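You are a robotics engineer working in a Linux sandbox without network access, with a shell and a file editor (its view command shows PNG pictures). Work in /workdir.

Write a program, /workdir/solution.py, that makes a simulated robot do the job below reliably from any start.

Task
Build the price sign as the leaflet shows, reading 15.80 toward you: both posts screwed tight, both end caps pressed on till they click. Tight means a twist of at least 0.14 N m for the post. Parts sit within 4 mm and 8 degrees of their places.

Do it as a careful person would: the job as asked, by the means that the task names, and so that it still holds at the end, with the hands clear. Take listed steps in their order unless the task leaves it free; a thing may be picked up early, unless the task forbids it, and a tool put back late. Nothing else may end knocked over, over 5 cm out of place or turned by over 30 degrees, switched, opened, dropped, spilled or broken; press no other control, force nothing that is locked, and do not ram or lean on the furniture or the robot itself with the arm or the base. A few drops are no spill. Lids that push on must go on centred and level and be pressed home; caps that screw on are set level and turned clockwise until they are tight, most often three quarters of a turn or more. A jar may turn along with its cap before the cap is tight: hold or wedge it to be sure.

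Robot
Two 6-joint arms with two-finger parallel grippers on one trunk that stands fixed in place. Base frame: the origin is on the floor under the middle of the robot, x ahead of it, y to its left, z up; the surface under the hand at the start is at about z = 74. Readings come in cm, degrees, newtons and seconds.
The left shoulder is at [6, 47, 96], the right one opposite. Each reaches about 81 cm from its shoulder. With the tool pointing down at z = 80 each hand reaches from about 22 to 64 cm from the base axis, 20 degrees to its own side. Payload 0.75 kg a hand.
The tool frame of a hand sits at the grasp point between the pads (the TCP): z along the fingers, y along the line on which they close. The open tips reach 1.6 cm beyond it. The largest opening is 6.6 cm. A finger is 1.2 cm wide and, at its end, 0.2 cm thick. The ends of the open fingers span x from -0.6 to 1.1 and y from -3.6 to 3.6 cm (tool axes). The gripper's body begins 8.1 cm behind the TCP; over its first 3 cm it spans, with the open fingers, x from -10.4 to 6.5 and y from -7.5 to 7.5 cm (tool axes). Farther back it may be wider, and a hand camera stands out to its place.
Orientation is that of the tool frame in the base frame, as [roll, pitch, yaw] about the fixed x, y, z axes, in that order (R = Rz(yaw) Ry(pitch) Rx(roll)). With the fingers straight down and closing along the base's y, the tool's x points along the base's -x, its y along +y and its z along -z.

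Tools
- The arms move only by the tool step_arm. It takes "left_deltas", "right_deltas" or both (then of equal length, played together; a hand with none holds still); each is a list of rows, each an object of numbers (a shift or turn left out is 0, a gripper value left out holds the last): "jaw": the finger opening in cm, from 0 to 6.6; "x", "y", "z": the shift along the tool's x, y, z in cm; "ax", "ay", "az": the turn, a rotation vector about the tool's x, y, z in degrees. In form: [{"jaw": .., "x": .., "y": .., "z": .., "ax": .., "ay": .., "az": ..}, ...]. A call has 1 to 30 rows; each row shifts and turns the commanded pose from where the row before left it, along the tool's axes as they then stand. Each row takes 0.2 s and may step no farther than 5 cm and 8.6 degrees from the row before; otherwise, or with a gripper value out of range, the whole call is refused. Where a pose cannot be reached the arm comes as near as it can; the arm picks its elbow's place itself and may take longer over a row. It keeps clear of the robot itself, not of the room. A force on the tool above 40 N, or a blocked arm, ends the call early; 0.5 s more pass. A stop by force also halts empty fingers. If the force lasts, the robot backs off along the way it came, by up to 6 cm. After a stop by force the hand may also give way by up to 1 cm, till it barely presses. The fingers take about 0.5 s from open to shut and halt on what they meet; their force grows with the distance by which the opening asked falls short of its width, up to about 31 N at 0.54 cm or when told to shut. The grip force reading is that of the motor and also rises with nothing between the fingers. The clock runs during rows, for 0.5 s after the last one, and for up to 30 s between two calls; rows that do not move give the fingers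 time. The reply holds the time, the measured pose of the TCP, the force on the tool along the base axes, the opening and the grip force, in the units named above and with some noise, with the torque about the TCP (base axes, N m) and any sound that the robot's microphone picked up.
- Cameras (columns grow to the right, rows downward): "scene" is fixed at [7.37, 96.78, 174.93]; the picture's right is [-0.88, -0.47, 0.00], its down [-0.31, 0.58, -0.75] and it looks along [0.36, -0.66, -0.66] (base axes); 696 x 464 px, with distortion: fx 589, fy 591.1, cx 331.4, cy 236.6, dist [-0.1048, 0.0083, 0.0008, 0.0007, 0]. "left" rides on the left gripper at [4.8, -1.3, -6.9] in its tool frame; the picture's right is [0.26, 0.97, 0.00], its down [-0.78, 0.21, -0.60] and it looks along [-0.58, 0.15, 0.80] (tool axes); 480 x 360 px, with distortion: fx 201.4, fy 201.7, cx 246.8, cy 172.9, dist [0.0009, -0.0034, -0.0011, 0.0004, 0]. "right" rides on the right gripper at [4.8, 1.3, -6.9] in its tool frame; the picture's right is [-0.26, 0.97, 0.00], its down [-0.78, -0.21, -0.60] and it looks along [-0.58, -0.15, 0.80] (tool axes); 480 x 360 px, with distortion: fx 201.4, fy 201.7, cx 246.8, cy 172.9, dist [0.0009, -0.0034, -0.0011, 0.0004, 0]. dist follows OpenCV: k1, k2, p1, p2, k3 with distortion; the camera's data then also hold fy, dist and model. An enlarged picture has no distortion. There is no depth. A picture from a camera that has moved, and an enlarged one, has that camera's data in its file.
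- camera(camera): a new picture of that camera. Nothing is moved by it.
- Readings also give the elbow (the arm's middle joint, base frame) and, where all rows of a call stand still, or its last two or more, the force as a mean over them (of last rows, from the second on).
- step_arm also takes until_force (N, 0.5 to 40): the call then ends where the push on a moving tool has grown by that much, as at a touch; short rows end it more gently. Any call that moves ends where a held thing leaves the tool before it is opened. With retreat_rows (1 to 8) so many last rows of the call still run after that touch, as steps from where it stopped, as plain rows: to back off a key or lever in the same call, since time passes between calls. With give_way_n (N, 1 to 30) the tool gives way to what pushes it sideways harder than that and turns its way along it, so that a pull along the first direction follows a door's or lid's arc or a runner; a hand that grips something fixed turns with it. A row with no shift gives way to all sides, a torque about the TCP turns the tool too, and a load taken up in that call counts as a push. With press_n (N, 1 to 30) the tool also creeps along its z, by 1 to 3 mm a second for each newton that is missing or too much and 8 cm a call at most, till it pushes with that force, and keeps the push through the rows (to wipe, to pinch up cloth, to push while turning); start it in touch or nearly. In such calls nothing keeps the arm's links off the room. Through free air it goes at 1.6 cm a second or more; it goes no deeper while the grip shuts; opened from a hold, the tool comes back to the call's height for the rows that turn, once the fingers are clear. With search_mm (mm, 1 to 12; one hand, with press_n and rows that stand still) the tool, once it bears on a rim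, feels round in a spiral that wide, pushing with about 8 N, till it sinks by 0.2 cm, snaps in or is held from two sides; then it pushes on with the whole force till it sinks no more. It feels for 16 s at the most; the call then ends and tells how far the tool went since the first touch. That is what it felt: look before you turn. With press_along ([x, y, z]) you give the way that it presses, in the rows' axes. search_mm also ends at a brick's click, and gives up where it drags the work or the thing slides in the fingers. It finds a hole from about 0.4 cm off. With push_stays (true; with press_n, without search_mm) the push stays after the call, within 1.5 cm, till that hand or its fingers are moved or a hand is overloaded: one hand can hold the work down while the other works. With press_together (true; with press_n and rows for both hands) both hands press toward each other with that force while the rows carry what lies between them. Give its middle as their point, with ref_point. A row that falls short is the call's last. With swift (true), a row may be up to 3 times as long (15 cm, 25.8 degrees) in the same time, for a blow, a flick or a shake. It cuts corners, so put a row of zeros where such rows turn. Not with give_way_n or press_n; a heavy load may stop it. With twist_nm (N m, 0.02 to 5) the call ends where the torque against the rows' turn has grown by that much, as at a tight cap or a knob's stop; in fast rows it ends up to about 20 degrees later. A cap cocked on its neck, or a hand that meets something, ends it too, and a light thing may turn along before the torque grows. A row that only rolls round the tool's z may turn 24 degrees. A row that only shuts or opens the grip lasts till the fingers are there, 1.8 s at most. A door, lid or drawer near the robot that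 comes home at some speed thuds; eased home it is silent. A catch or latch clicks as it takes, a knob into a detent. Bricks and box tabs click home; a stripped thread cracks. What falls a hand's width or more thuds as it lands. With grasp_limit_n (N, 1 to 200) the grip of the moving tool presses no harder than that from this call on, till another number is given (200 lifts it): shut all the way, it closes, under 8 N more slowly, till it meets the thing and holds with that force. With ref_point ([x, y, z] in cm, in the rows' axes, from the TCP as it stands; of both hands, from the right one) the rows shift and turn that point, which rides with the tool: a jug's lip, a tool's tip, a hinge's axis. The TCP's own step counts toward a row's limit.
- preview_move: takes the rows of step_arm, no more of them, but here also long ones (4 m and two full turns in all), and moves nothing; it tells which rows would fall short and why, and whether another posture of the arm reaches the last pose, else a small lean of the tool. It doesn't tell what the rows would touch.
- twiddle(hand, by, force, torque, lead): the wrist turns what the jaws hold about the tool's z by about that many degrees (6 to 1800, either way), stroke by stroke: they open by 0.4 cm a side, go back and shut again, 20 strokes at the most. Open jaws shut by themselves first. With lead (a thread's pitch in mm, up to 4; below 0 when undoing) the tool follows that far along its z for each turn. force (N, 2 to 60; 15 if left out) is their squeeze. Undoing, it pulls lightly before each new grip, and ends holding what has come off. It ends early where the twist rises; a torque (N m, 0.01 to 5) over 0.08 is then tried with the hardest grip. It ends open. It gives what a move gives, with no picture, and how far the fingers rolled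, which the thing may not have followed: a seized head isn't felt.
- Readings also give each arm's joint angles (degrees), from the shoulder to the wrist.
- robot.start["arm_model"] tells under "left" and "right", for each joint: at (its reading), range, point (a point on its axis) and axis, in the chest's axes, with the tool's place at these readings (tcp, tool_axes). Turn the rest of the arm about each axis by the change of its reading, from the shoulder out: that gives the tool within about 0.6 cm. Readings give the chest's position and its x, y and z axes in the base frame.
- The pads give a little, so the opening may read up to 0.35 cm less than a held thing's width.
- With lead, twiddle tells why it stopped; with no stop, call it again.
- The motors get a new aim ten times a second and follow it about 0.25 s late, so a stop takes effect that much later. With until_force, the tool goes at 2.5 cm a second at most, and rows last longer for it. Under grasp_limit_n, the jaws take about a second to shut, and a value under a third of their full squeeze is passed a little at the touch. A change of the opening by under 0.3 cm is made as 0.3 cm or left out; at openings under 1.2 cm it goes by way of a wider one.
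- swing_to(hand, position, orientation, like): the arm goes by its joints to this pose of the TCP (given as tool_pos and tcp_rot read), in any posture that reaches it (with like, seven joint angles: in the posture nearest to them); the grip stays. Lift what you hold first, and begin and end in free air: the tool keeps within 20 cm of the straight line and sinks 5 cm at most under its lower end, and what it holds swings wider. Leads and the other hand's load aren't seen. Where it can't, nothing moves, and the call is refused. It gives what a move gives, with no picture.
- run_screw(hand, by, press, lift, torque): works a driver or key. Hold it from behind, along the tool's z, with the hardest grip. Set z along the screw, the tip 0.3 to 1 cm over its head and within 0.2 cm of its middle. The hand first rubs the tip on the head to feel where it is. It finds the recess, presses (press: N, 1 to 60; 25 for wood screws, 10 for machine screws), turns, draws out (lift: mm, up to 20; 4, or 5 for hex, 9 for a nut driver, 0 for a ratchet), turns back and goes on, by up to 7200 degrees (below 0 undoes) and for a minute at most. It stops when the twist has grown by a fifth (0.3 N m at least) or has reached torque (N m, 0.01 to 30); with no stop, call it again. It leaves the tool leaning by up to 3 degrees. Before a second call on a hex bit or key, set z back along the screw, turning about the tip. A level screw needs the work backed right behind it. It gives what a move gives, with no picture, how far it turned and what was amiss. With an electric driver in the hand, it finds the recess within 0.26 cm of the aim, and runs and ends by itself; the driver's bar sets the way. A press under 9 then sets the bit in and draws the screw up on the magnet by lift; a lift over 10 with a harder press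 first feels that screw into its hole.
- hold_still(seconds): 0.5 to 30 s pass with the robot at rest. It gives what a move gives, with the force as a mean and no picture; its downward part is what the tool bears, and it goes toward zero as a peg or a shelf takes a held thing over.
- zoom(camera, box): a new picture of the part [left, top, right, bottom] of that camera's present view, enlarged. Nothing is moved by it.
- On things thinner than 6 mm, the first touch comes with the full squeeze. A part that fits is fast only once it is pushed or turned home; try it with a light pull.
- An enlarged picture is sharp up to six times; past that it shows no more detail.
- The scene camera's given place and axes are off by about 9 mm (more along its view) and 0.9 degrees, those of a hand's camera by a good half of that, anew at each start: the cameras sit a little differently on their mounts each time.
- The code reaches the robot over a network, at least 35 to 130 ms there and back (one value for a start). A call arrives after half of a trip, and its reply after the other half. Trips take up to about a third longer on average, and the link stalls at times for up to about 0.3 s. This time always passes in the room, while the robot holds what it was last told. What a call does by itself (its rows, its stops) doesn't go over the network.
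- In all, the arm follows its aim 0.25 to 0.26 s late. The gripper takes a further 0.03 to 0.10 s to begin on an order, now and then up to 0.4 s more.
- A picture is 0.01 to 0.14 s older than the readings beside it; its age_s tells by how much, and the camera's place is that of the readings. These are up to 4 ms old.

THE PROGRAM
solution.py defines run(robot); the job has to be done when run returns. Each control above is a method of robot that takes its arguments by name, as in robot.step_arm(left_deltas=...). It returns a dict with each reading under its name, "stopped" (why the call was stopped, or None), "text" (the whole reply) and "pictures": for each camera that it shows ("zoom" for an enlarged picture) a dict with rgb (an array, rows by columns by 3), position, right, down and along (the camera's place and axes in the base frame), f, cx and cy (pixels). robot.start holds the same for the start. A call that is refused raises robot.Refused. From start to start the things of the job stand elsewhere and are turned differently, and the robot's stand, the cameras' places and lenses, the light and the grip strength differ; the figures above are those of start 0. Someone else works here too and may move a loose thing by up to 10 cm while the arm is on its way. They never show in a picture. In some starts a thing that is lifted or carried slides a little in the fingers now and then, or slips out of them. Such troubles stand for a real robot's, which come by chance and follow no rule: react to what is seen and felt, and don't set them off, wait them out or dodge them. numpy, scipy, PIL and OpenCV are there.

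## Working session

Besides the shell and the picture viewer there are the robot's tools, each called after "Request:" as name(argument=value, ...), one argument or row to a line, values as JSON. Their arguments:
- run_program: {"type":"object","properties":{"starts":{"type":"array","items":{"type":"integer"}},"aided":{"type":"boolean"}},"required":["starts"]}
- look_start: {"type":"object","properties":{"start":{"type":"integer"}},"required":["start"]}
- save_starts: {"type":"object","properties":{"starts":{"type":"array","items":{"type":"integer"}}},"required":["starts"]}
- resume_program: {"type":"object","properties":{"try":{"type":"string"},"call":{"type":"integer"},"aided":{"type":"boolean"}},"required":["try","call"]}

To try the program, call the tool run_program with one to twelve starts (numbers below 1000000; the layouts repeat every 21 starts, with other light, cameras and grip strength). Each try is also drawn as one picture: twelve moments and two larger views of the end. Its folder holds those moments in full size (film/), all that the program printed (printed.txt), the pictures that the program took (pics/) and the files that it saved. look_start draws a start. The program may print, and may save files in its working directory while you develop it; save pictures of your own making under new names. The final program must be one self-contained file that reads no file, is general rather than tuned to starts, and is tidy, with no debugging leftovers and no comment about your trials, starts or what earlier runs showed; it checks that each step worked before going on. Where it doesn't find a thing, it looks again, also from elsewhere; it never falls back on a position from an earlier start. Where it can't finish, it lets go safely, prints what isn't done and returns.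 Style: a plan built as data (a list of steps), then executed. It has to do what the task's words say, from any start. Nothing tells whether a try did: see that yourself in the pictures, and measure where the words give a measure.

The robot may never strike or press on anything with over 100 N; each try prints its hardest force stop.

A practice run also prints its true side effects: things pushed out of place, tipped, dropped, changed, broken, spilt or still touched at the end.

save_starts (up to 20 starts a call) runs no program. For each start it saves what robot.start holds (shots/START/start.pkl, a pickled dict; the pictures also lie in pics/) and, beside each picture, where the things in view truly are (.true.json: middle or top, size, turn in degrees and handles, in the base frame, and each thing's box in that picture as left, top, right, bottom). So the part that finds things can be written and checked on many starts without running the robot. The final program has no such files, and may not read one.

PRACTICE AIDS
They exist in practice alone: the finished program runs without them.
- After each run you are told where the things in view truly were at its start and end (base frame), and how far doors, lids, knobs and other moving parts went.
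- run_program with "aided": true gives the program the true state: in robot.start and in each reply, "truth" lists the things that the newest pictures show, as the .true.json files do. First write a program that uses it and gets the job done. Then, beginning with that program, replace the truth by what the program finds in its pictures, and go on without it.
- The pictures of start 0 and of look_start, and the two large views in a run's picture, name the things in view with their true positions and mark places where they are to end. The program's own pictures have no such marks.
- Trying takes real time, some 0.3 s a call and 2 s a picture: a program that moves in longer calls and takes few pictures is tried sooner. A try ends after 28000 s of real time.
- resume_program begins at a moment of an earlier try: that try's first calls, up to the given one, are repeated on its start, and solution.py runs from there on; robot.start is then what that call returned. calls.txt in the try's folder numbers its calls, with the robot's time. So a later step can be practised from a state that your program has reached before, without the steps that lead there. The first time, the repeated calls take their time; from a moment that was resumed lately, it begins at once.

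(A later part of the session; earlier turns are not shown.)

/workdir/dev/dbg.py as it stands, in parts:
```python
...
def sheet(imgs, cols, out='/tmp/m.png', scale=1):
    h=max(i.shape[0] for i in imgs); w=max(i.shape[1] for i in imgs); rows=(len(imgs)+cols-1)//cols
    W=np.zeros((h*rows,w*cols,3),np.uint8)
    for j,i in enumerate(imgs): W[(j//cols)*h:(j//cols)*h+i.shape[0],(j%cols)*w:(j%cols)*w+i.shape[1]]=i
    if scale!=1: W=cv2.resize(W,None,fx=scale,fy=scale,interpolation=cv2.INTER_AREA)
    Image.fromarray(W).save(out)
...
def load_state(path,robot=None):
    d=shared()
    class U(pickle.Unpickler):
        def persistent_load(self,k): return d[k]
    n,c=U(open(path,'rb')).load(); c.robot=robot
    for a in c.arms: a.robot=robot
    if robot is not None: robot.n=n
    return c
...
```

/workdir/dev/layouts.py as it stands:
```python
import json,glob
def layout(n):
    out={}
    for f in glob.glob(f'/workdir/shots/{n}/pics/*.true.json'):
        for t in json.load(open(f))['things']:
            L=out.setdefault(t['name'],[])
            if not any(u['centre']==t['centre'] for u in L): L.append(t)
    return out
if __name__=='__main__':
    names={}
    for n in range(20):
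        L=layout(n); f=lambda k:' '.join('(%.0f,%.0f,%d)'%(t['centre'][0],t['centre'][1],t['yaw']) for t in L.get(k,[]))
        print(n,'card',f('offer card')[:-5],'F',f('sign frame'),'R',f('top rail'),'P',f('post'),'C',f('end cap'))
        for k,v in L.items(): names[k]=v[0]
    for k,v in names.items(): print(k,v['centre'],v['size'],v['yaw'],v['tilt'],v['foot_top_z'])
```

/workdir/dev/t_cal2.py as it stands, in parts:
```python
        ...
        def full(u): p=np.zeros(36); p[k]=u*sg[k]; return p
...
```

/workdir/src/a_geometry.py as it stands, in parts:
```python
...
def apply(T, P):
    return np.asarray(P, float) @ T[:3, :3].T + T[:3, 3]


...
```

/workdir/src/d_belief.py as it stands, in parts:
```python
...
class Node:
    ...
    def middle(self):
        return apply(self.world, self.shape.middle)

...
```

```bash
cd /workdir; cat src/j_skills.py | tail -n +141; cat src/k_job.py
```

```text
        """Leaves the held part, which is to come to rest at T, and looks at it."""
        part, arm.held = arm.held, None
        self.belief.attach(part, parent)
        self.belief.loosen(part, slack(0.3, 3))
        self.belief.constrain(part, parent, T, pose(part.middle), spread)
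        self.withdraw(arm, arm.grip_width + GAP + 0.2)
        self.check_lying(arm, part)

    def bring_over(self, arm, goal, height):
        """Takes the held part to so high over its goal, which is a function; returns the tool's pose by height."""
        def above(h):
            return pose(h * Z) @ goal() @ inv(arm.held.T)

        if joint_room(arm.solve(np.array([above(RISE), above(0)]))).min() < -3:
            raise Trouble(f'the {arm.held.name} cannot be brought there as it is held')
        self.go(arm, arm.solve(above(RISE + 0.5)))
        self.check_held(arm)
        arm.glide(above(height))
        return above

    def recover(self):
        """After trouble: sees what the hands still hold, gets them clear and finds what is missing."""
        for arm in self.arms:
            arm.anchor()
            if arm.held is not None:
                arm.grip(0)
                if arm.jaw < arm.grip_width - 0.3:
                    self.lose(arm.held)
            if self.clearance(arm, arm.q, arm.jaw, self.load_of(arm))[0] < 1:
                if arm.held is None:
                    self.withdraw(arm, arm.jaw + 1)
                elif joint_room(arm.line(pose(RISE * Z) @ arm.tool.world)).min() > -4:
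                    arm.glide(pose(RISE * Z) @ arm.tool.world)
        self.survey()

    def put(self, arm, spot):
        """Sets the held part down on the table."""
        above = self.bring_over(arm, lambda: spot, 1.0)
        self.check_held(arm)
        arm.glide(above(0.3))
        arm.settle(above(0.3), 0.2, 0.3)
        arm.glide(above(-0.3))
        spot = pose((arm.held.middle - apply(spot, arm.held.shape.middle)) * (1, 1, 0)) @ spot
        self.let_go(arm, spot, None, slack((0.3, 0.3, 0.005), (0.05, 0.05, 5)))

    def lower(self, arm, place, spin):
        """Guides the held part into its place; where it catches, it is lifted and tried a little aside."""
        part = arm.held

        def goal():
            return place.parent.world @ place.T @ spin

        above = self.bring_over(arm, goal, place.depth + 1.0)
        mouth, span = goal()[:3, 3] + place.depth * Z, part.shape.span
        for k, aside in enumerate(PECKS):
            aside = pose(place.parent.world[:3, :2] @ aside)
            if k % 3 == 0:
                self.look(self.scene, mouth, 5 + span / 2)
                self.check_held(arm, mouth, 4 + span / 4)
                arm.settle(aside @ above(place.depth + 0.7), 0.1, 0.25, 2)
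            self.check_held(arm, mouth, 4 + span / 4)
            arm.settle(aside @ above(place.depth + 0.3), 0.06, 0.2, 4)
            arm.sink(aside @ above(place.rest - 0.1), 6)
            self.check_held(arm)
            height = part.at[2] - goal()[2, 3]
            log('   at', twist(inv(place.parent.world @ place.T) @ part.world @ inv(spin)) * [1, 1, 1, 57, 57, 57], arm.force)
            if height < place.rest + 0.3 * (place.depth - place.rest):
                return
            arm.glide(pose((place.depth + 0.9 - height) * Z) @ arm.tool.world)
        raise Trouble(f'the {part.name} does not go into its place')


# ---------------------------------------------------------------- drawing the base within reach

WORK = pose((36, 3.5, TABLE)) @ turn(Z, -90)
FRICTION_RADIUS, STUD_OPENING = 10.0, 1.9


def towed(T, stud, shift):
    """The poses through which the base slides when one of its studs is drawn along a straight line."""
    poses, count = [T], int(np.linalg.norm(shift) / 0.7) + 1
    for _ in range(count):
        along, across = (shift @ poses[-1][:3, :2]) / count
        across /= 1 + (STUD_X / FRICTION_RADIUS) ** 2
        half = turn(Z, np.degrees(stud[0] * across / FRICTION_RADIUS ** 2) / 2)
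        poses.append(poses[-1] @ half @ pose((along, across, 0)) @ half)
    return poses


def stud_grips(point, way):
    """Tool poses that pinch a stud at a point so that a pad, and not friction, draws it that way; and their costs."""
    off, flip, slope, tilt = np.array(list(itertools.product((0, -12, 12, -24, 24), (0, 180), (0, -12, 12, -24, 24),
                                                             range(-50, 60, 10))), float).T
    R = turn(Z, np.degrees(np.arctan2(way[1], way[0])) + off + flip - 90) @ turn(X, slope) @ turn(Y, tilt) @ DOWN
    lift = 0.15 + 1.0 * np.abs(R[:, 2, 1]) + 0.55 * np.abs(R[:, 2, 0])
    tips = point + lift[:, None] * Z + 0.5 * R[:, :3, 2] * (1, 1, 0)
    return pose(tips) @ R @ pose(-TIP), (off / 16) ** 2 + (slope / 13) ** 2 + (tilt / 35) ** 2


def next_pull(cell, base, failed):
    """The pull on a stud that takes the base nearest to where the work is done: arm, stud, tool pose and shift."""
    table, goal = cell.table, apply(WORK, STUDS)
    room = np.minimum(table.from_outlines(cell.outlines(base)), table.from_edge)
    least = min(1.5, table.at(room, apply(base.world, BASE.skin)).min())

    def miss(T):
        return np.linalg.norm(apply(T, STUDS) - goal) + 0.25 * max(apart(T, WORK)[1] - 25, 0)

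    options = []
    for (stud, target), swerve, share in itertools.product(zip(STUDS, goal), (0, -20, 20, -45, 45), (1, 0.75, 0.5, 0.3, 0.15)):
        shift = apply(turn(Z, swerve), target - apply(base.world, stud))
        shift *= share * min(1, 14 / np.linalg.norm(shift))
        poses = towed(base.world, stud, shift)
        if miss(poses[-1]) < miss(base.world) - 0.3 and min(table.at(room, apply(T, BASE.skin)).min() for T in poses) >= least:
            options.append((miss(poses[-1]), stud, shift))
    best = (np.inf, None)
    for left, stud, shift in sorted(options, key=lambda option: option[0]):
        tools, costs = stud_grips(apply(base.world, stud), shift)
        path = np.array([pose(s * shift) @ tools for s in np.linspace(0, 1, 6)] + [tools @ pose(-BACK_OFF * Z)])
        for arm in cell.arms if left < best[0] else ():
            q = arm.solve(path)
            room_left = joint_room(q).min(0)
            outward = unit(shift) @ unit((tools[0, :3, 3] - arm.chain.shoulder) * (1, 1, 0))
            effort = 5 * max(outward + 0.3, 0) + 5 * failed.count((arm, stud[0]))
            total = np.where(room_left > 0, left + effort + 1.5 * costs + 6 / (room_left.clip(0) + 1.5) + 6 * (45 / q[0, :, 2]) ** 2, np.inf)
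            for k in np.argsort(total)[:25]:
                if total[k] < best[0] and cell.clearance(arm, q[:, k], STUD_OPENING, skip=[base, *cell.other(arm).bodies]).min() > 0.6:
                    best = (total[k], (arm, stud, tools[k], shift))
    if best[1] is None:
        raise Trouble('no way is found to draw the base nearer')
    return best[1]
from j_skills import *
# ---------------------------------------------------------------- the job

PRICE, PITCH = '15.80', 0.125
Step = namedtuple('Step', 'title action arguments', defaults=[()])
FROM_ABOVE = (KINDS['post'].tools[:, 2, 2] < -0.999) & (KINDS['post'].tools[:, 2, 3] > 7)


class Builder(Handler):
    """The steps of the job."""

    def lane(self):
        """The part of the table over which the base has yet to slide, and where the sign is built."""
        return [np.vstack([apply(T, BASE.skin) for T in (self.base.world, WORK)])]

    def in_lane(self, part):
        P = apply(part.world, part.shape.skin)
        return self.holder(part) or part.parent is None and self.table.at(self.table.from_outlines(self.lane()), P).min() < berth(P)

    def stage(self, part, end, clear):
        """Moves a part over the table until one move takes it to one of the grasps end; returns that move."""
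        for _ in range(5):
            start = grasps_now(self, part)
            direct, in_way = best_move(self, part.kind, start, end), clear and self.in_lane(part)
            if direct.cost < 8 and not in_way:
                return direct
            cost, spot, move = best_stop(self, part, start, end, self.lane() if clear else [])
            if direct.cost <= cost and np.isfinite(direct.cost) and not in_way:
                return direct
            if move is None:
                break
            self.pick(part, move)
            self.put(move.arm, spot @ move.spin)
        raise Trouble(f'no way is found to bring the {part.name} to its place')

    def make_ready(self, part, T):
        """Clears a part out of the base's lane, to where it can be taken to the pose T on the base."""
        self.stage(part, grasps_at(self, part, WORK @ T, FROM_ABOVE if part.shape is POST else True, False), True)

    def pull(self, arm, stud, tool, shift):
        """Pinches a stud and draws it along, the command leading by as much as the arm gives."""
        base = self.base
        tool = inv(base.world) @ tool
        self.park(self.other(arm))
        self.go(arm, arm.solve(base.world @ tool @ pose(-BACK_OFF * Z)), STUD_OPENING)
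        self.check_lying(arm, base)
        arm.glide(base.world @ tool @ pose(-1.8 * Z))
        self.check_lying(arm, base, apply(base.world, stud), 6)
        arm.glide(base.world @ tool)
        arm.settle(base.world @ tool, 0.15, 0.1)
        arm.grip(0)
        start, gripped, count = base.world, arm.tool.world, int(np.linalg.norm(shift) / 3.5) + 1
        out = (gripped[:3, 3] - arm.chain.shoulder) * (1, 1, 0)
        radial, sideways = unit(shift) @ unit(out), np.cross(Z, out) / 32
        lead = (unit(shift) @ sideways) * sideways + radial * (1.1 * unit(out) + 0.5 * Z) + 0.1 * Z
        moved = np.zeros(3)
        try:
            for goal in np.arange(1, count + 1)[:, None] / count * shift:
                if 0.45 < arm.jaw < 1.3:
                    arm.glide(pose(goal + lead) @ gripped, 0.4)
                    moved = arm.tool.at - gripped[:3, 3]
                    lead = np.clip(lead + 0.7 * (goal - moved), (-5, -5, -0.8), (5, 5, 0.6))
                    log('   drag', moved - goal, lead, arm.force, arm.jaw)
        except Trouble:
            moved = arm.tool.at - gripped[:3, 3]
        base.T = towed(start, stud, moved * (1, 1, 0))[-1]
        self.belief.loosen(base, slack(0.3, 2.0) * ON_TABLE)
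        arm.anchor()
        self.withdraw(arm, STUD_OPENING)
        predicted = base.world
        self.confirm(self.picture(self.scene, base.middle, 20), base, slack(0.3, 2.0) * ON_TABLE)
        self.check_lying(arm, base)
        log('  pull', arm.side, stud[0], shift, 'pred err', twist(inv(predicted) @ base.world) * [1, 1, 1, 57, 57, 57], base.at, heading(base.world))

    def draw_base(self):
        failed = []
        for pulls in range(14):
            distance, turned = apart(self.base.world, WORK)
            if distance < 2 + pulls / 6 and turned < 3 + pulls / 3:
                return
            before, (arm, stud, tool, shift) = self.base.world, next_pull(self, self.base, failed)
            self.pull(arm, stud, tool, shift)
            failed = failed + [(arm, stud[0])] if apart(before, self.base.world)[0] < 0.5 else []
        raise Trouble('the base could not be drawn within reach')

    def seat(self, part, place):
        """Fetches a part and lowers it into its place; returns the arm and the pose that the part has there."""
        end = grasps_at(self, part, place.parent.world @ place.T, FROM_ABOVE if part.shape is POST else True)
        move = self.stage(part, end, False)
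        self.pick(part, move)
        part.seats[place.parent] = place.T
        self.lower(move.arm, place, move.spin)
        return move.arm, place.T @ move.spin

    @staticmethod
    def sits(part, place):
        return (part.parent is place.parent and np.linalg.norm(part.T[:3, 3] - place.T[:3, 3]) < 0.3 + place.rest
                and angle(part.T[:3, 2], Z) < 5)

    def insert(self, part, place):
        if not self.sits(part, place):
            arm, T = self.seat(part, place)
            self.let_go(arm, place.parent.world @ T, place.parent, slack((0.1, 0.05, 0.03 + place.rest), (1, 0.2, 0.3)))
            log('   sits', twist(inv(T) @ part.T) * [1, 1, 1, 57, 57, 57])
        if not self.sits(part, place):
            raise Trouble(f'the {part.name} does not sit in its place')

    def stroke(self, arm, post, squeeze, count, resisted):
        """Grips a post on its stud and turns it by up to count times 30 degrees; returns whether it resisted."""
        arm.grip(0, grasp_limit_n=squeeze)
        rise, twists = post.T[2, 3] - BASE_TOP, [0.0, 0.0]
        while len(twists) < count + 2 and arm.jaw > 2 and not (rise < 0.12 and min(twists[-2:]) > resisted):
            reply = arm.step([{'az': 15, 'z': PITCH / 24}] * 2)
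            twists.append(reply[arm.side + '_torque'][2])
            rise -= PITCH / 12
        log('   stroke h %.2f' % (post.T[2, 3] - BASE_TOP), arm.jaw, twists[2:], arm.q[5].round(), arm.force)
        arm.grip(3.6, grasp_limit_n=200)
        post.T = pose((BASE_TOP + max(rise, 0) - post.T[2, 3]) * Z) @ post.T
        return min(twists[-2:]) > resisted

    def wind_back(self, arm, post):
        """Centres the open fingers on a post with the wrist wound back; returns how high the post stands."""
        arm.anchor()
        q = arm.solve(pose(post.at + 7.6 * Z) @ turn(Z, np.arange(0, 360, 5.0)) @ DOWN)
        q = q[np.abs(q[:, 5] - 155 * arm.chain.sign).argmin()]
        arm.follow([q])
        if self.confirm(self.picture(arm.camera), post, slack((0, 0, 0.1))) < 0.35:
            raise Lost(post)
        arm.settle(pose(post.at + 7.6 * Z, arm.frames(q)[2][:3, :3]), 0.1, 0.2)
        return post.T[2, 3] - BASE_TOP

    def set_on_stud(self, post, place):
        """Leaves an open hand round the top of a post that stands on its stud; returns the arm."""
        if self.sits(post, place):
            grasps = grasps_at(self, post, post.world, FROM_ABOVE)
            move = best_move(self, post.kind, grasps, grasps)
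            self.reach(post, move)
            return move.arm
        arm, T = self.seat(post, place)
        seat, arm.held = place.parent.world @ T, None
        self.belief.attach(post, place.parent)
        self.belief.loosen(post, slack(0.3, 3))
        self.belief.constrain(post, place.parent, seat, seat, slack((0.02, 0.02, np.inf), (0.3, 0.3, np.inf)))
        arm.grip(3.6)
        return arm

    def screw(self, post, place):
        """Turns a post on its stud until it is down and the fingers slip on it in a firm grip."""
        arm, snug = self.set_on_stud(post, place), False
        for _ in range(12):
            height = self.wind_back(arm, post)
            if snug and height < 0.15 and self.stroke(arm, post, 22, 3, 0.2):
                arm.anchor()
                return self.withdraw(arm, 3.6)
            snug = snug and height < 0.15 or self.stroke(arm, post, 15, 10, 0.16) or height < 0.06
        raise Trouble(f'the {post.name} does not come tight')

    def press_on(self, cap, place):
        """Sets a cap on its pin and presses on it with the shut fingertips until it clicks."""
        self.insert(cap, place)

        def over(height, rolls=0.0):
            return pose(cap.at + (CAP.high[2] + height) * Z) @ turn(Z, rolls) @ DOWN @ pose(-TIP)

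        options = []
        for arm in self.arms:
            rolls = np.arange(0, 360, 15.0)
            q = arm.solve(over(BACK_OFF, rolls))
            good = (joint_room(q) > 3) & (joint_room(arm.solve(over(0, rolls))) > 3)
            options += zip(np.linalg.norm((q[good] - arm.q) * SWAY, axis=1) - q[good, 2], itertools.repeat(arm), rolls[good])
        if not options:
            raise Trouble(f'the {cap.name} is out of reach')
        _, arm, roll = min(options, key=lambda option: option[0])
        self.park(self.other(arm))
        self.go(arm, arm.solve(over(BACK_OFF, roll)), 3.0)
        arm.glide(over(1.5, roll))
        self.check_lying(arm, cap, cap.middle, 5)
        arm.grip(0)
        arm.settle(over(0.6, roll), 0.08, 0.2)
        arm.sink(over(-0.8, roll), 32)
        arm.glide(over(BACK_OFF, roll))
        if sum(arm.clicks for arm in self.arms) <= self.caps.index(cap):
            raise Trouble(f'the {cap.name} did not click')

    def plan(self):
        base, frame = self.base, self.frame
        posts = [(part, Place(base, pose(stud), 1.1, 0.5)) for part, stud in zip(self.posts, STUDS)]
        framing = frame, Place(base, pose((BASE_TOP + POST_TOP) * Z), 1.6)
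        tiles = [(self.tiles[sign], Place(frame, pose((x, 0, BEAM_TOP)), 1.4)) for sign, x in zip(PRICE, SLOT_X)]
        railing = self.rail, Place(frame, pose(UPRIGHT_TOP * Z), 2.6)
        caps = [(part, Place(frame, pose((s * PIN_X, 0, UPRIGHT_TOP + RAIL_TOP)), 1.2, 0.27)) for part, s in zip(self.caps, (-1, 1))]
        offer = self.card, Place(frame, pose((UPRIGHT_TOP + RAIL_TOP) * Z), 1.4)
        return [Step('find the large things', self.sight_table),
                *(Step(f'calibrate the {arm.side} arm', self.calibrate, (arm,)) for arm in self.arms),
                Step('find all parts', self.take_stock),
                Step('read the tiles', self.read_tiles),
                *(Step(f'lay the {part.name} ready', self.make_ready, (part, place.T if place.parent is base else framing[1].T @ place.T))
                  for part, place in [*caps, *posts, framing, railing]),
                Step('draw the base within reach', self.draw_base),
                *(Step(f'screw the {job[0].name} tight', self.screw, job) for job in posts),
                *(Step(f'seat the {job[0].name}', self.insert, job) for job in [framing, *tiles, railing]),
                *(Step(f'press the {job[0].name} on', self.press_on, job) for job in caps),
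                Step('seat the card', self.insert, offer)]

    def attempt(self, step, tries=6):
        """Carries out a step, anew after any trouble; returns whether it worked."""
        for again in range(tries):
            try:
                if again:
                    self.recover()
                step.action(*step.arguments)
                return True
            except (Trouble, self.robot.Refused) as trouble:
                print(f'Trying to {step.title}: {trouble}')
                log('!! TROUBLE', step.title, ':', str(trouble)[:200])
                if isinstance(trouble, Lost):
                    self.lose(trouble.part)
        return False
```

```bash
cd /workdir; cat src/i_find.py; cat dev/drive.py
```

```text
from h_grasps import *
from scipy.optimize import linear_sum_assignment
# ---------------------------------------------------------------- finding the things

def overhead(view, level, scale):
    """An empty view straight down from a view's place, with scale pixels to the cm on a level over the table.

    Also returns where each of its pixels lies in the given view.
    """
    eye = view.camera.at
    camera = Node('overhead', pose(eye, [[0, 1, 0], [1, 0, 0], [0, 0, -1]]))
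    above = View(np.zeros((100 * scale, 160 * scale, 1), np.float32), scale * (eye[2] - level), (eye[1::-1] - (-80, 10)) * scale, camera)
    pixels = np.stack(np.meshgrid(np.arange(above.w), np.arange(above.h)), -1)
    uv, z = view.project(above.on_level(pixels, level))
    return above, np.where(z[..., None] > 1, uv, -9).astype(np.float32), above.on_level(pixels, TABLE)


def stencil(above, pieces, T, origin, size, band):
    """For each colour of the pieces at the pose T: 1 where it should show, and less than 0 in a band round them."""
    labels = np.zeros((size, size), np.uint8)
    for k, (shape, offset) in enumerate(pieces):
        labels[above.paint(np.zeros_like(labels), shape, T @ offset, origin=origin) > 0] = k + 1
    around = (cv2.dilate(labels, np.ones((2 * band + 1,) * 2)) > 0) & (labels == 0)
    colours = np.array([''] + [shape.colour for shape, _ in pieces])
    return {c: ((colours == c)[labels] - 0.5 * around).astype(np.float32) for c in set(colours[1:]) - {'white'}}


def sightings(view, hidden, on_table, pieces, rests, yaws):
    """Poses on the table in which pieces (shape, offset) cover their colours in a view, the best first."""
    cloud = np.vstack([apply(offset, shape.box) for shape, offset in pieces])
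    middle, span = (cloud.min(0) + cloud.max(0)) / 2, np.linalg.norm(np.ptp(cloud, axis=0))
    level, scale = TABLE + apply(rests[0], middle)[2], int(np.clip(50 / span, 1, 5) + 0.5)
    above, uv, ground = overhead(view, level, scale)
    free = view.open_at(uv) & (cv2.remap(hidden, uv, None, cv2.INTER_NEAREST) == 0) & on_table(ground)
    maps = {shape.colour: (2 * cv2.remap(view.colour_map(shape.colour), uv, None, cv2.INTER_LINEAR) - 1) * free for shape, _ in pieces}
    blobs = cv2.GaussianBlur(sum(m.clip(0) for c, m in maps.items() if c != 'white'), (0, 0), span * scale / 6)
    half, reach, band = int((0.6 * span + 2) * scale), int((span / 3 + 1) * scale), max(2, int(0.7 * scale))
    maps = {c: np.pad(m, half + reach) for c, m in maps.items()}
    free, found = np.pad(free.astype(np.float32), half + reach), []
    for _ in range(10):
        _, strength, _, anchor = cv2.minMaxLoc(blobs)
        if strength < 0.04:
            break
        cv2.circle(blobs, anchor, int(1.3 * reach), 0, -1)
        window = tuple(slice(a, a + 2 * (half + reach) + 1) for a in anchor[::-1])
        for rest, yaw in itertools.product(rests, yaws):
            T = turn(Z, yaw) @ rest
            T = pose((above.on_level(anchor, level) - apply(T, middle)) * (1, 1, 0) + TABLE * Z) @ T
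            shown = stencil(above, pieces, T, np.subtract(anchor, half), 2 * half + 1, band)
            _, score, _, at = cv2.minMaxLoc(sum(cv2.matchTemplate(maps[c][window], s, cv2.TM_CCORR) for c, s in shown.items()))
            weights = sum(np.abs(s) for s in shown.values())
            seen = (weights * free[window][at[1]:at[1] + 2 * half + 1, at[0]:at[0] + 2 * half + 1]).sum()
            if score > 0.3 * seen + 0.1 * weights.sum():
                found.append((score, pose(np.r_[np.subtract(at[::-1], reach) / scale, 0]) @ T))
    return [T for _, T in sorted(found, key=lambda sighting: -sighting[0])]


def try_pose(view, pieces, others, T, spread):
    """Fits pieces (shape, offset) near the pose T with all else held still; returns their mean mark and the pose."""
    belief, root = Belief(), Node('trial', T)
    belief.loosen(belief.add(root, slack()), spread, pose(apply(T, pieces[0][0].middle)))
    bodies = [Node('piece', offset, shape, root) for shape, offset in pieces]
    still = View(view.raw, view.f, view.centre, Node('camera', view.camera.world), view.blind)
    return agreement(fit(belief, still, bodies, bodies + others)), root.T


def distinct(poses, shape, spins, count):
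    """The first few of the poses that differ from one another by more than a symmetry."""
    kept, boxes = [], np.array([apply(spin, shape.box) for spin in spins])
    for T in poses:
        gaps = [np.abs(apply(T, boxes) - apply(other, shape.box)).max((1, 2)).min() for other in kept]
        if len(kept) < count and min(gaps, default=np.inf) > 0.8 + 0.05 * shape.span:
            kept.append(T)
    return kept


SIGNS = '0135689.'
FONT = """
...####... .......... ...###.... ..######.. ...#####.. ....###... ...####... ..........
..######.. ....##.... ..######.. ..######.. ...#####.. ..######.. ..######.. ..........
..##..##.. ....##.... ..#...##.. ..##...... ..##...#.. ..##..##.. ..##..##.. ..........
.###..##.. .....#.... ......##.. ..##...... ..##...... ..##..##.. .##...##.. ..........
.###..###. .....#.... ......##.. ..#####... ..#####... ..##..##.. .###...#.. ..........
.##...###. .....#.... ...####... ..######.. .#######.. ..######.. ..##..###. ..........
.##...###. .....#.... ...#####.. ......##.. .########. ..######.. ..#######. ..........
.###..###. .....#.... .....###.. ......###. .###..###. ..##.###.. ...#####.. ..........
.###..###. .....#.... ......###. ......###. ..##...##. .##...###. ......##.. ..........
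..##..##.. .....#.... ......###. ......##.. ..##...##. .###..###. ......##.. ..........
..######.. ....###... .###..##.. .###.###.. ..###.##.. .###..###. ..##.###.. ....###...
...####... ...####... ..######.. ..#####... ...#####.. ..######.. ..#####... ...####...
....##.... ....###... ...####... ...###.... ....##.... ...####... ...###.... ....###...
"""
GLYPHS = {sign: cv2.resize(np.float32([[c == '#' for c in row] for row in FONT.split()[k::len(SIGNS)]]), (60, 78))
          for k, sign in enumerate(SIGNS)}


def legibility(view, T, sign):
    """How well the front of a tile at T shows a sign, up to 1."""
    x, z = np.meshgrid(np.arange(-1.8, 1.8, 0.05), np.arange(6.0, 1.5, -0.05))
    c = view.sample(view.project(apply(T, np.stack([x, np.full_like(x, -0.5), z], -1)))[0])
    return cv2.matchTemplate(1 - c[..., 1] / (c[..., 0] + 0.02), GLYPHS[sign], cv2.TM_CCOEFF_NORMED).max()


def rearrange(parts, order):
    """Gives each of several like parts the place of another."""
    for part, (T, slot) in zip(parts, [(parts[k].T, parts[k].slot) for k in order]):
        part.T, part.slot = T, slot


LOOKOUTS = [(60, 25), (66, 38), (68, 8), (40, 25), (40, 48), (33, 0), (60, -25), (66, -35), (40, -25), (40, -48)]


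class Surveyor(Cell):
    """Knows which things there are, and finds those that are missing."""

    def __init__(self, robot):
        super().__init__(robot)
        self.everything = []
        self.rack, self.base, self.leaflet = (self.enlist(Node(name, shape=shape)) for name, shape in
                                              (('rack', RACK), ('base', BASE), ('leaflet', LEAFLET)))
        self.frame, self.rail = (self.enlist(Part(name, KINDS[name])) for name in ('frame', 'rail'))
        self.stand = self.enlist(Node('card stand', shape=STAND))
        self.card = self.enlist(Part('card', KINDS['card']), self.stand, pose(STAND_TOP * Z), slack((0.1, 0.05, 0), (1.5, 0, 0.3)))
        self.enlist(Node('flash', shape=FLASH), self.card)
        self.tiles = {sign: self.enlist(Part(f'tile "{sign}"', KINDS['tile']), self.rack, pose((*slot, RACK_TOP)),
                                        slack((0.03, 0.03, 0), (0.5, 0, 0.3))) for sign, slot in zip(SIGNS, RACK_SLOTS)}
        self.posts, self.caps = ([self.enlist(Part(f'{side} {name}', KINDS[name])) for side in ('left', 'right')]
                                 for name in ('post', 'cap'))
        for stud, post in zip(STUDS, self.posts):
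            self.enlist(Node('stud', shape=STUD), self.base, pose(stud))
            self.enlist(Node('spigot', shape=SPIGOT), post)

    def enlist(self, node, parent=None, T=np.eye(4), spread=None):
        """Adds a thing that is yet to be found, or one that rides on another, fixed there unless it has a spread."""
        node.T, node.parent = T, parent
        self.everything.append(node)
        if parent is None:
            self.missing.append(node)
        if parent is None or spread is not None:
            self.belief.add(node, slack() if spread is None else spread)
        return node

    def set_missing(self, node, missing):
        self.missing = [body for body in self.everything if (missing if body is node else body in self.missing)]
        self.things = [body for body in self.everything if not any(body.rides_on(other) for other in self.missing)]

    def lose(self, node):
        """Gives a thing up as missing; it keeps the pose in which it was last believed to be."""
        if self.holder(node):
            self.holder(node).held = None
        self.belief.pin(node, node.world, None, slack())
        self.set_missing(node, True)

    def pieces(self, node):
        return [(body.shape, inv(node.world) @ body.world) for body in self.everything if body.rides_on(node)]

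    def guesses(self, node, view):
        """Where a view suggests that a thing lies on the table."""
        shape, loose = node.shape, isinstance(node, Part)
        hidden = np.zeros_like(view.blind)
        for body in self.things:
            if view.shows(body) and not (shape is TILE and body.shape in (RACK, BASE)):
                view.paint(hidden, EASEL if body is self.leaflet else body.shape, body.world, 0.3)
        if view.camera is self.scene:
            self.table.note(view, cv2.dilate(hidden, np.ones((5, 5))))
        pieces = [piece for piece in self.pieces(node) if piece[0] not in (STUD, SPIGOT)]
        yaws = np.arange(*((0, 360) if loose else (-168, -10)), 6 if shape.span > 15 else 15)
        margin = 0.5 if shape.span > 12 else 2
        return sightings(view, hidden, lambda P: self.table.at(self.table.from_edge, P) > margin, pieces,
                         node.kind.rests if loose else [np.eye(4)], yaws)

    def overlaps(self, shape, T):
        """Whether a shape at T would reach well into a known thing."""
        return any(min(shape.distance(apply(inv(T) @ body.world, body.shape.skin)).min(),
                       body.shape.distance(apply(inv(body.world) @ T, shape.skin)).min()) < -0.65 for body in self.things)

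    def examine(self, node, camera, poses, spread, parent=None):
        """Looks closely at a place where a missing thing may have one of the poses; returns whether it is there."""
        shape, pieces, place = node.shape, self.pieces(node), Node('place', pose(apply(poses[0], node.shape.middle)))
        close = self.picture(camera, place.at, 0.55 * shape.span + 3)
        others = [body for body in self.things if close.shows(body)]
        free = np.hypot(spread, self.belief.doubt(place, camera) * (1 - ON_TABLE))

        def merit(trial):
            return trial[0] - 0.12 * (trial[2][2, 2] < 0.9) - (parent is None and self.overlaps(shape, trial[1]))

        trials = [(*try_pose(close, pieces, others, T, free), T) for T in poses]
        trials += [(*try_pose(close, pieces, others, T, free), guess) for _, T, guess in sorted(trials, key=merit)[-2:]]
        mark, T, guess = max(trials, key=merit)
        log('   examine', node.name, camera.name, apply(T, shape.middle), heading(T).round(), T[2, 2].round(1), np.array([t[0] for t in trials]))
        if mark < (0.5 if node is self.leaflet else 0.6) or parent is None and self.overlaps(shape, T):
            return False
        self.belief.pin(node, T, None, slack(3, 8), place.T)
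        self.set_missing(node, False)
        fit(self.belief, close, self.bodies_of(node), others + self.bodies_of(node), search=False)
        self.belief.constrain(node, parent, guess, pose(node.middle), (5 * spread if parent else np.where(spread > 0, np.inf, 0)) + 1e-3)
        self.belief.attach(node, parent)
        return True

    def locate(self, node, view, hints=()):
        """Looks for a missing thing in its seats, at the hinted poses and wherever a view seems to show it."""
        shape, loose = node.shape, isinstance(node, Part)
        for parent, T in node.seats.items() if loose else ():
            if parent in self.things and self.examine(node, view.camera, [parent.world @ T], slack(0.15, 2), parent):
                return
        spread = slack(2.5, 7) if node is self.leaflet else slack(0.3 + shape.span / 50, 5)
        guesses = np.array(distinct([*hints, *self.guesses(node, view)], shape, node.kind.spins if loose else [np.eye(4)], 40))
        for _ in range(5):
            if not len(guesses):
                return
            near = np.linalg.norm((guesses - guesses[0]) @ np.r_[shape.middle, 1], axis=1) < shape.span / 2
            if self.examine(node, view.camera, guesses[near][:8], spread * ON_TABLE):
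                return
            guesses = guesses[~near]

    def search(self, camera):
        """Fits the known things in a camera's view, and looks in it for the missing ones, the large ones first."""
        view = self.picture(camera)
        self.take_in(view)
        for node in list(self.missing):
            earlier = [other.shape for other in self.missing[:self.missing.index(node)]]
            if node.shape not in earlier and (node.shape.span > 12 or all(shape.span < 12 for shape in earlier)):
                self.locate(node, view)

    def overlook(self):
        """Moves the arms out of the scene camera's way and searches its view."""
        for arm in self.arms:
            self.park(arm)
        self.search(self.scene)

    def inspect(self, part):
        """Makes sure of a lying part from close by and from the side, where its two ends can be told apart."""
        length = part.world[:3, np.argmax(part.shape.high - part.shape.low)] * (1, 1, 0)
        camera = self.visit(part.middle, 18 + part.shape.span / 3,
                            lambda sights: np.abs(angle(sights, -Z) - 35) + 60 * np.abs(sights @ length))
        if camera is not None:
            view = self.picture(camera)
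            self.take_in(view)
            self.lose(part)
            self.locate(part, view, [part.T, about(part.middle, turn(Z, 180)) @ part.T])

    def survey(self):
        """Looks for the missing things from the scene camera, and then with the hands from all over the table."""
        points = [(*node.middle[:2], TABLE + 3) for node in self.missing if node.at.any()] + [(*xy, TABLE + 3) for xy in LOOKOUTS]
        for point in [None, *points, None]:
            before = list(self.missing)
            if not before:
                return
            if point is None:
                self.overlook()
            elif camera := self.visit(np.array(point), 32):
                self.search(camera)
            for node in before:
                if node not in self.missing and isinstance(node, Part) and node.parent is None:
                    self.inspect(node)
        if self.leaflet in self.missing:
            self.everything.remove(self.leaflet)
            self.set_missing(self.leaflet, False)
        if self.missing:
            raise Trouble('not found: ' + ', '.join(node.name for node in self.missing))

    def sight_table(self):
        """Finds the large things with the scene camera, so that the arms have landmarks."""
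        for arm in self.arms:
            arm.anchor()
        self.overlook()
        if self.rack in self.missing and self.base in self.missing:
            raise Trouble('neither the base nor the rack is seen')

    def take_stock(self):
        """Makes sure of each loose part, finds the rest, and tells the left ones from the right ones."""
        for part in sorted(self.things, key=lambda body: body.at[1]):
            if isinstance(part, Part) and part.parent is None:
                self.inspect(part)
        self.survey()
        for pair in (self.posts, self.caps):
            rearrange(pair, np.argsort([-part.at[1] for part in pair]))

    def read_tiles(self):
        """Reads the tiles in the rack, from close by if the scene camera doesn't show them well."""
        tiles, point, front = list(self.tiles.values()), self.rack.middle + 2 * Z, self.rack.world[:3, 1]
        for arm in self.arms:
            self.park(arm)
        for distance in (None, 26, 22):
            camera = distance and self.visit(point, distance, lambda sights: 2 * angle(sights, front - Z)) or self.scene
            view = self.picture(camera, point, 13)
            self.take_in(view)
            scores = np.array([[legibility(view, tile.world, sign) for tile in tiles] for sign in SIGNS])
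            signs, order = linear_sum_assignment(-scores)
            log('   read', order, scores[signs, order])
            if scores[signs, order].min() > 0.65:
                rearrange(tiles, order)
                for part in [*tiles, self.card]:
                    part.seats[part.parent] = part.T
                return
        raise Trouble('the tiles cannot be read')
from dbg import *
from k_job import *
import glob, traceback, builtins
from layouts import layout
NAMES={'frame':'sign frame','rail':'top rail','post':'post','cap':'end cap','base':'sign base','card':'offer card'}
def compare(c,robot):
    """belief against the truth seen so far"""
    out=[]
    for t in c.things:
        key=NAMES.get(t.name.split()[-1]) if t.name!='card stand' else None
        L=[u for u in robot.truth if u['name']==key]
        if L:
            u=min(L,key=lambda u:np.linalg.norm(u['centre'][:2]-t.middle[:2]))
            out.append('%s(%.0f,%.0f h%.0f up%.1f) d%.1f y%.0f'%(t.name,*t.middle[:2],heading(t.world) if t.shape is not POST else np.degrees(np.arctan2(t.world[1,2],t.world[0,2])),t.world[2,2],np.linalg.norm(u['centre'][:2]-t.middle[:2]),u['yaw']))
    log('   cmp','; '.join(out),'MISSING' if c.missing else '',[m.name for m in c.missing] or '')
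def drive(robot,state=None,until=99,trace=False,hook=None):
    robot=Spy(robot); instrument(Cell); t0=time.time()
    if trace: trace_moves()
    if state: c=load_state(glob.glob('/workdir/runs/%s*/%s.pkl'%state)[0],robot)
    else: c=Builder(robot); c.k=0
    try:
        for step in c.plan()[c.k:until]:
            log('##',c.k,step.title,'call',robot.n,'cpu %.0f'%time.process_time(),'wall %.0f'%(time.time()-t0))
            if not c.attempt(step): log('!! GAVE UP'); print('GAVE UP',step.title); break
            c.k+=1; save_state(c,f's{c.k}')
            if c.k in(1,4) and robot.start.get('truth'):
                robot.camera(camera='scene'); compare(c,robot)
            if hook: hook(c)
        for a in c.arms: c.park(a)
        robot.camera(camera='scene')
        for t in robot.truth: log(t['name'],t['centre'],t['yaw'],t['tilt'],t['foot_top_z'])
    except Exception: log('!! CRASH',traceback.format_exc()[-900:]); print('CRASH'); save_state(c,'exit')
    log('## end','call',robot.n,'cpu %.0f'%time.process_time(),'wall %.0f'%(time.time()-t0))
    return c
```

```bash
cd /workdir; python3 dev/layouts.py | cut -c1-220; cat dev/x_plan.py; cat dev/dbg.py; cat dev/plot.py | head -40; ls runs | tail -25
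```

```text
0 card (64,-25 F (50,-29,-86) R (57,-29,-96) P (44,12,-101) (70,-23,-74) C (39,9,-174) (40,-13,108)
1 card (69,-20 F (49,-20,-68) R (60,-21,-85) P (46,44,-129) (50,2,-15) C (48,22,-46) (54,16,63)
2 card (69,-20 F (46,-30,-92) R (41,-8,-16) P (49,23,-95) (52,10,-91) C (55,20,157) (46,9,-51)
3 card (64,-35 F (36,-26,89) R (53,-38,101) P (39,10,97) (71,-19,44) C (46,13,-104) (50,-6,53)
4 card (59,-20 F (42,-8,-7) R (47,-33,-95) P (42,44,-59) (40,-21,-103) C (44,17,-119) (33,16,-36)
5 card (64,-25 F (54,-31,-78) R (31,-10,79) P (45,17,160) (43,5,-19) C (51,11,6) (49,-5,-111)
6 card (69,-20 F (36,-11,-63) R (54,-20,-73) P (42,25,-158) (54,7,122) C (50,21,-98) (42,9,-180)
7 card (64,-20 F (35,-21,130) R (57,-26,-84) P (37,35,116) (48,-1,-25) C (71,24,-52) (47,14,52)
8 card (69,-20 F (55,-23,-84) R (63,-25,-92) P (47,39,-149) (44,-11,47) C (50,14,15) (57,4,-163)
9 card (59,-20 F (50,-27,89) R (32,-26,-75) P (43,23,-178) (38,16,10) C (39,37,-96) (46,4,-113)
10 card (64,-25 F (50,-25,-88) R (58,-25,100) P (32,17,114) (38,-10,55) C (44,9,26) (47,-5,51)
11 card (69,-20 F (57,-16,-90) R (61,-25,-89) P (69,32,82) (38,-17,-71) C (48,24,-43) (44,2,-168)
12 card (69,-20 F (52,-23,-90) R (61,-21,-76) P (56,11,-113) (41,-1,-127) C (39,34,-50) (47,-22,-80)
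13 card (59,-20 F (34,-18,90) R (53,-24,-93) P (39,16,173) (43,-7,138) C (40,32,-167) (32,9,-67)
14 card (69,-20 F (50,-23,94) R (61,-23,-88) P (38,43,50) (48,3,63) C (48,17,159) (56,18,27)
15 card (59,-20 F (38,-24,-103) R (47,-21,-92) P (70,13,42) (35,6,10) C (40,19,157) (37,11,-16)
16 card (64,-35 F (35,-26,159) R (58,-43,87) P (59,12,176) (42,-1,-120) C (70,12,81) (47,-15,-7)
17 card (64,-25 F (42,-25,-64) R (57,-34,-97) P (65,39,-60) (40,0,37) C (44,22,56) (49,-9,60)
18 card (59,-15 F (29,-13,-98) R (54,-20,-91) P (40,13,-51) (25,4,-117) C (45,23,-2) (47,-5,160)
19 card (59,-15 F (33,-12,-153) R (51,-21,-94) P (34,32,58) (34,11,84) C (42,14,-156) (45,7,-118)
sign frame [32.9, -12.3, 79.5] [29.0, 2.8, 11.1] -153.0 0 [74.0, 85.1]
figure one tile [46.5, 36.9, 77.6] [3.6, 1.0, 6.2] -90.0 0 [74.5, 80.7]
figure five tile [53.5, 47.7, 77.6] [3.6, 1.0, 6.2] -90.0 0 [74.5, 80.7]
point tile [46.5, 42.3, 77.6] [3.6, 1.0, 6.2] -90.0 0 [74.5, 80.7]
figure eight tile [46.5, 53.1, 77.6] [3.6, 1.0, 6.2] -90.0 0 [74.5, 80.7]
figure zero tile [53.5, 53.1, 77.6] [3.6, 1.0, 6.2] -90.0 0 [74.5, 80.7]
top rail [50.8, -20.8, 75.4] [29.4, 2.8, 2.8] -94.0 0 [74.0, 76.8]
offer card [59.0, -15.0, 78.1] [18.0, 0.5, 7.5] -90.0 0 [74.4, 81.9]
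post [34.3, 32.2, 75.2] [2.5, 2.5, 9.6] 58.0 90 [74.0, 76.5]
end cap [42.5, 14.2, 75.1] [2.2, 2.2, 2.2] -156.0 0 [74.0, 76.2]
figure nine tile [53.5, 36.9, 77.6] [3.6, 1.0, 6.2] -90.0 0 [74.5, 80.7]
figure three tile [46.5, 47.7, 77.6] [3.6, 1.0, 6.2] -90.0 0 [74.5, 80.7]
figure six tile [53.5, 42.3, 77.6] [3.6, 1.0, 6.2] -90.0 0 [74.5, 80.7]
sign base [55.0, 15.0, 75.2] [27.0, 10.0, 2.5] -90.0 0 [74.0, 76.5]
"""offline: card grasp choice"""
from drive import *
c=load_state(glob.glob('/workdir/runs/036_start212/s21.pkl')[0])
c.rests={a:FOLDED[2] for a in c.arms}
for xy in ((69,-20),(64,-25),(64,-35),(64,-20),(59,-15)):
    c.stand.T=pose((*xy,74))@turn(Z,-90)
    g=grasps_now(c,c.card); end=grasps_at(c,c.card,c.frame.world@pose(9.9*Z)); m=best_move(c,c.card.kind,g,end)
    T=c.card.world@m.tool; E=c.frame.world@pose(9.9*Z)@c.card.kind.tools[m.grasp]
    print(xy,'%.1f'%m.cost,m.arm.side,'skew %.0f'%apart(m.tool,c.card.kind.tools[m.grasp])[1],'lean %.0f'%angle(T[:3,2],-Z),apply(m.tool,TIP),m.arm.solve(stations(T)).round()[:,2],m.arm.solve(T).round(),m.arm.solve(E).round())
"""development helpers: logging, overlays, truth"""
import sys, pickle, os, time
sys.path.insert(0,'/workdir/src')
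from g_cell import *
from PIL import Image
np.set_printoptions(precision=2,suppress=True,linewidth=200)
LOG=[None]
def log(*a):
    if LOG[0] is None: LOG[0]=open('log.txt','a')
    print(*a,file=LOG[0],flush=True)
def overlay(view, bodies, others=None, k=2, gain=190):
    img=np.clip((view.raw.clip(0)**0.75)*gain,0,255).astype(np.uint8)
    img=cv2.resize(img,None,fx=k,fy=k,interpolation=cv2.INTER_CUBIC)
    if view.blind.any():
        cs,_=cv2.findContours(cv2.resize(view.blind,None,fx=k,fy=k,interpolation=cv2.INTER_NEAREST),cv2.RETR_LIST,cv2.CHAIN_APPROX_SIMPLE)
        cv2.drawContours(img,cs,-1,(90,90,255),1)
    bodies=[b for b in bodies if view.shows(b)]
    for b in bodies:
        p=Edges(view,b,bodies if others is None else others,gap=5,most=2000)
        for uv,o in zip(p.uv,p.outer):
            x,y=(uv+0.5)*k-0.5
            cv2.circle(img,(int(round(x*8)),int(round(y*8))),8,(0,255,0) if o else (0,255,255),-1,cv2.LINE_AA,3)
    return img
def sheet(imgs, cols, out='/tmp/m.png', scale=1):
    h=max(i.shape[0] for i in imgs); w=max(i.shape[1] for i in imgs); rows=(len(imgs)+cols-1)//cols
    W=np.zeros((h*rows,w*cols,3),np.uint8)
    for j,i in enumerate(imgs): W[(j//cols)*h:(j//cols)*h+i.shape[0],(j%cols)*w:(j%cols)*w+i.shape[1]]=i
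    if scale!=1: W=cv2.resize(W,None,fx=scale,fy=scale,interpolation=cv2.INTER_AREA)
    Image.fromarray(W).save(out)
class Spy:
    """wraps the robot: counts calls, keeps the last reply"""
    def __init__(s,robot): s.robot=robot; s.start=robot.start; s.Refused=robot.Refused; s.n=0; s.last=robot.start; s.truth={}
    def __getattr__(s,name):
        f=getattr(s.robot,name)
        def g(**kw):
            s.n+=1; r=f(**kw); s.last=r
            if r.get('truth'): s.truth=r['truth']
            if r.get('stopped') or name in ('twiddle',) or 'press_n' in kw or 'heard' in r.get('text','') or 'click' in r.get('text','') or 'thud' in r.get('text','') or r.get('sound'):
                log(f'  [{s.n} {name}]', {k:v for k,v in kw.items() if 'deltas' not in k}, (r.get('stopped') or '')[:90], '|', [l for l in r['text'].split('\n') if not l.startswith(('left','right','chest','stopped'))])
            return r
        return g
NV=[0]
def instrument(cls):
    old=cls.take_in
    def take_in(self,view):
        t=time.time(); marks=old(self,view); NV[0]+=1
        os.makedirs('v',exist_ok=True)
        Image.fromarray(overlay(view,self.things,k=1)).save(f'v/{NV[0]:03d}.jpg',quality=90)
        log(f'  v{NV[0]:03d} [{self.robot.n}] {view.camera.name} f{view.f:.0f} %.1fs'%(time.time()-t),' '.join(f'{b.name}:{m:.2f}' for b,m in marks.items() if m<0.75 or b.parent in [a.tool for a in self.arms]),'(%d)'%len(marks))
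        return marks
    cls.take_in=take_in

import builtins; builtins.log=log
def save_state(c,name):
    r=c.robot; n=r.n; c.robot=None
    for a in c.arms: a.robot=None
    import io
    class P(pickle.Pickler):
        def persistent_id(self,o): return SHARED.get(id(o))
    with open(f'{name}.pkl','wb') as f: P(f).dump((n,c))
    c.robot=r
    for a in c.arms: a.robot=r
    log(f'== saved {name} at call {n}')
def shared():
    import h_grasps as H
    d={k:v for k,v in vars(H).items() if isinstance(v,H.Shape)}; d.update({'K'+k:v for k,v in H.KINDS.items()}); return d
class _S(dict):
    def get(s,i):
        if not s: s.update({id(v):k for k,v in shared().items()})
        return dict.get(s,i)
SHARED=_S()
def load_state(path,robot=None):
    d=shared()
    class U(pickle.Unpickler):
        def persistent_load(self,k): return d[k]
    n,c=U(open(path,'rb')).load(); c.robot=robot
    for a in c.arms: a.robot=robot
    if robot is not None: robot.n=n
    return c
def trace_moves():
    old=Arm.nudge
    def nudge(s,T,*a):
        b=s.tool.at-T[:3,3]; old(s,T,*a); log(f'     nudge [{s.robot.n}]',b,'->',s.tool.at-T[:3,3],'%.1f deg'%apart(T,s.tool.world)[1],'F',s.force)
    Arm.nudge=nudge
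    og=Arm.glide
    def glide(s,T,*a):
        og(s,T,*a); log(f'     glide [{s.robot.n}]',s.tool.at-T[:3,3],'%.1f deg'%apart(T,s.tool.world)[1],'F',s.force)
    Arm.glide=glide
import numpy as np, cv2
def panel(series,title,w=420,h=260,dots=True):
    im=np.full((h,w,3),255,np.uint8); X=np.concatenate([s[0] for s in series]); Y=np.concatenate([s[1] for s in series])
    x0,x1,y0,y1=X.min(),X.max()+1e-9,Y.min(),Y.max()+1e-9
    for (x,y),col in zip(series,[(200,0,0),(0,0,200),(0,140,0),(0,0,0)]):
        p=np.c_[10+(x-x0)/(x1-x0)*(w-20),h-10-(y-y0)/(y1-y0)*(h-35)].astype(np.int32)
        cv2.polylines(im,[p],False,col,1,cv2.LINE_AA)
        for a in p if dots else (): cv2.circle(im,tuple(map(int,a)),2,col,-1)
    cv2.putText(im,'%s x %.2f..%.2f y %.2f..%.2f'%(title,x0,x1,y0,y1),(4,14),0,0.45,(0,0,0),1,cv2.LINE_AA); return im
041_start211
042_start211
042_start212
042_start216
042_start218
042_start222
042_start224
043_start211
043_start212
043_start216
043_start218
043_start222
043_start224
044_start232
044_start233
044_start237
044_start239
044_start243
044_start245
045_start232
045_start233
045_start237
045_start239
045_start243
045_start245
```

```bash
cd /workdir; cp -r src src_bak4; ls runs/036_start210 runs/036_start221 runs/036_start225 runs/045_start239 | grep -v "^$" | tr '\n' ' '; cat > dev/top.py <<'E'
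"""top-down plan of a belief"""
from drive import *
def top(c,extra=(),k=5,box=(15,90,-55,60)):
    x0,x1,y0,y1=box; im=np.full(((x1-x0)*k,(y1-y0)*k,3),235,np.uint8)
    def px(P): return np.c_[(y1-P[:,1])*k,(x1-P[:,0])*k].astype(np.int32)
    col={'red':(200,40,40),'black':(30,30,30),'metal':(130,140,170),'yellow':(230,200,0),'grey':(150,150,150),'white':(255,255,255),'printed':(190,210,190)}
    for b in sorted(c.things,key=lambda b:b.middle[2]):
        for h in b.shape.hulls: cv2.fillConvexPoly(im,cv2.convexHull(px(apply(b.world,h))),col[b.shape.colour])
    for P,cl in extra:
        for p in px(P): cv2.circle(im,tuple(map(int,p)),1,cl,-1)
    for x in range(20,x1,10):
        for y in range(-50,y1,10): cv2.circle(im,tuple(map(int,px(np.array([[x,y]]))[0])),1,(0,0,255),-1)
    return im
def state(run,n=None):
    fs=sorted(glob.glob('/workdir/runs/%s/s*.pkl'%run),key=lambda f:int(os.path.basename(f)[1:-4]))
    c=load_state(fs[-1] if n is None else glob.glob('/workdir/runs/%s/s%d.pkl'%(run,n))[0])
    if not hasattr(c,'rests'): c.rests={a:FOLDED[2] for a in c.arms}
    return c
if __name__=='__main__':
    sheet([top(state(r)) for r in sys.argv[1:]],2)
E
rm -f /tmp/m.png; cd dev; python3 top.py 036_start210 036_start221 036_start225 045_start239
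```

```text
runs/036_start210: calls.txt film film.png log.txt pics printed.txt s1.pkl s2.pkl s3.pkl s4.pkl s5.pkl s6.pkl s7.pkl s8.pkl solution.py v runs/036_start221: calls.txt film film.png log.txt pics printed.txt s1.pkl s2.pkl s3.pkl s4.pkl s5.pkl s6.pkl s7.pkl solution.py v runs/036_start225: calls.txt film film.png log.txt pics printed.txt s1.pkl s2.pkl s3.pkl s4.pkl s5.pkl s6.pkl s7.pkl solution.py v runs/045_start239: calls.txt film film.png log.txt pics printed.txt s1.pkl s2.pkl s3.pkl s4.pkl s5.pkl s6.pkl solution.py v 
```

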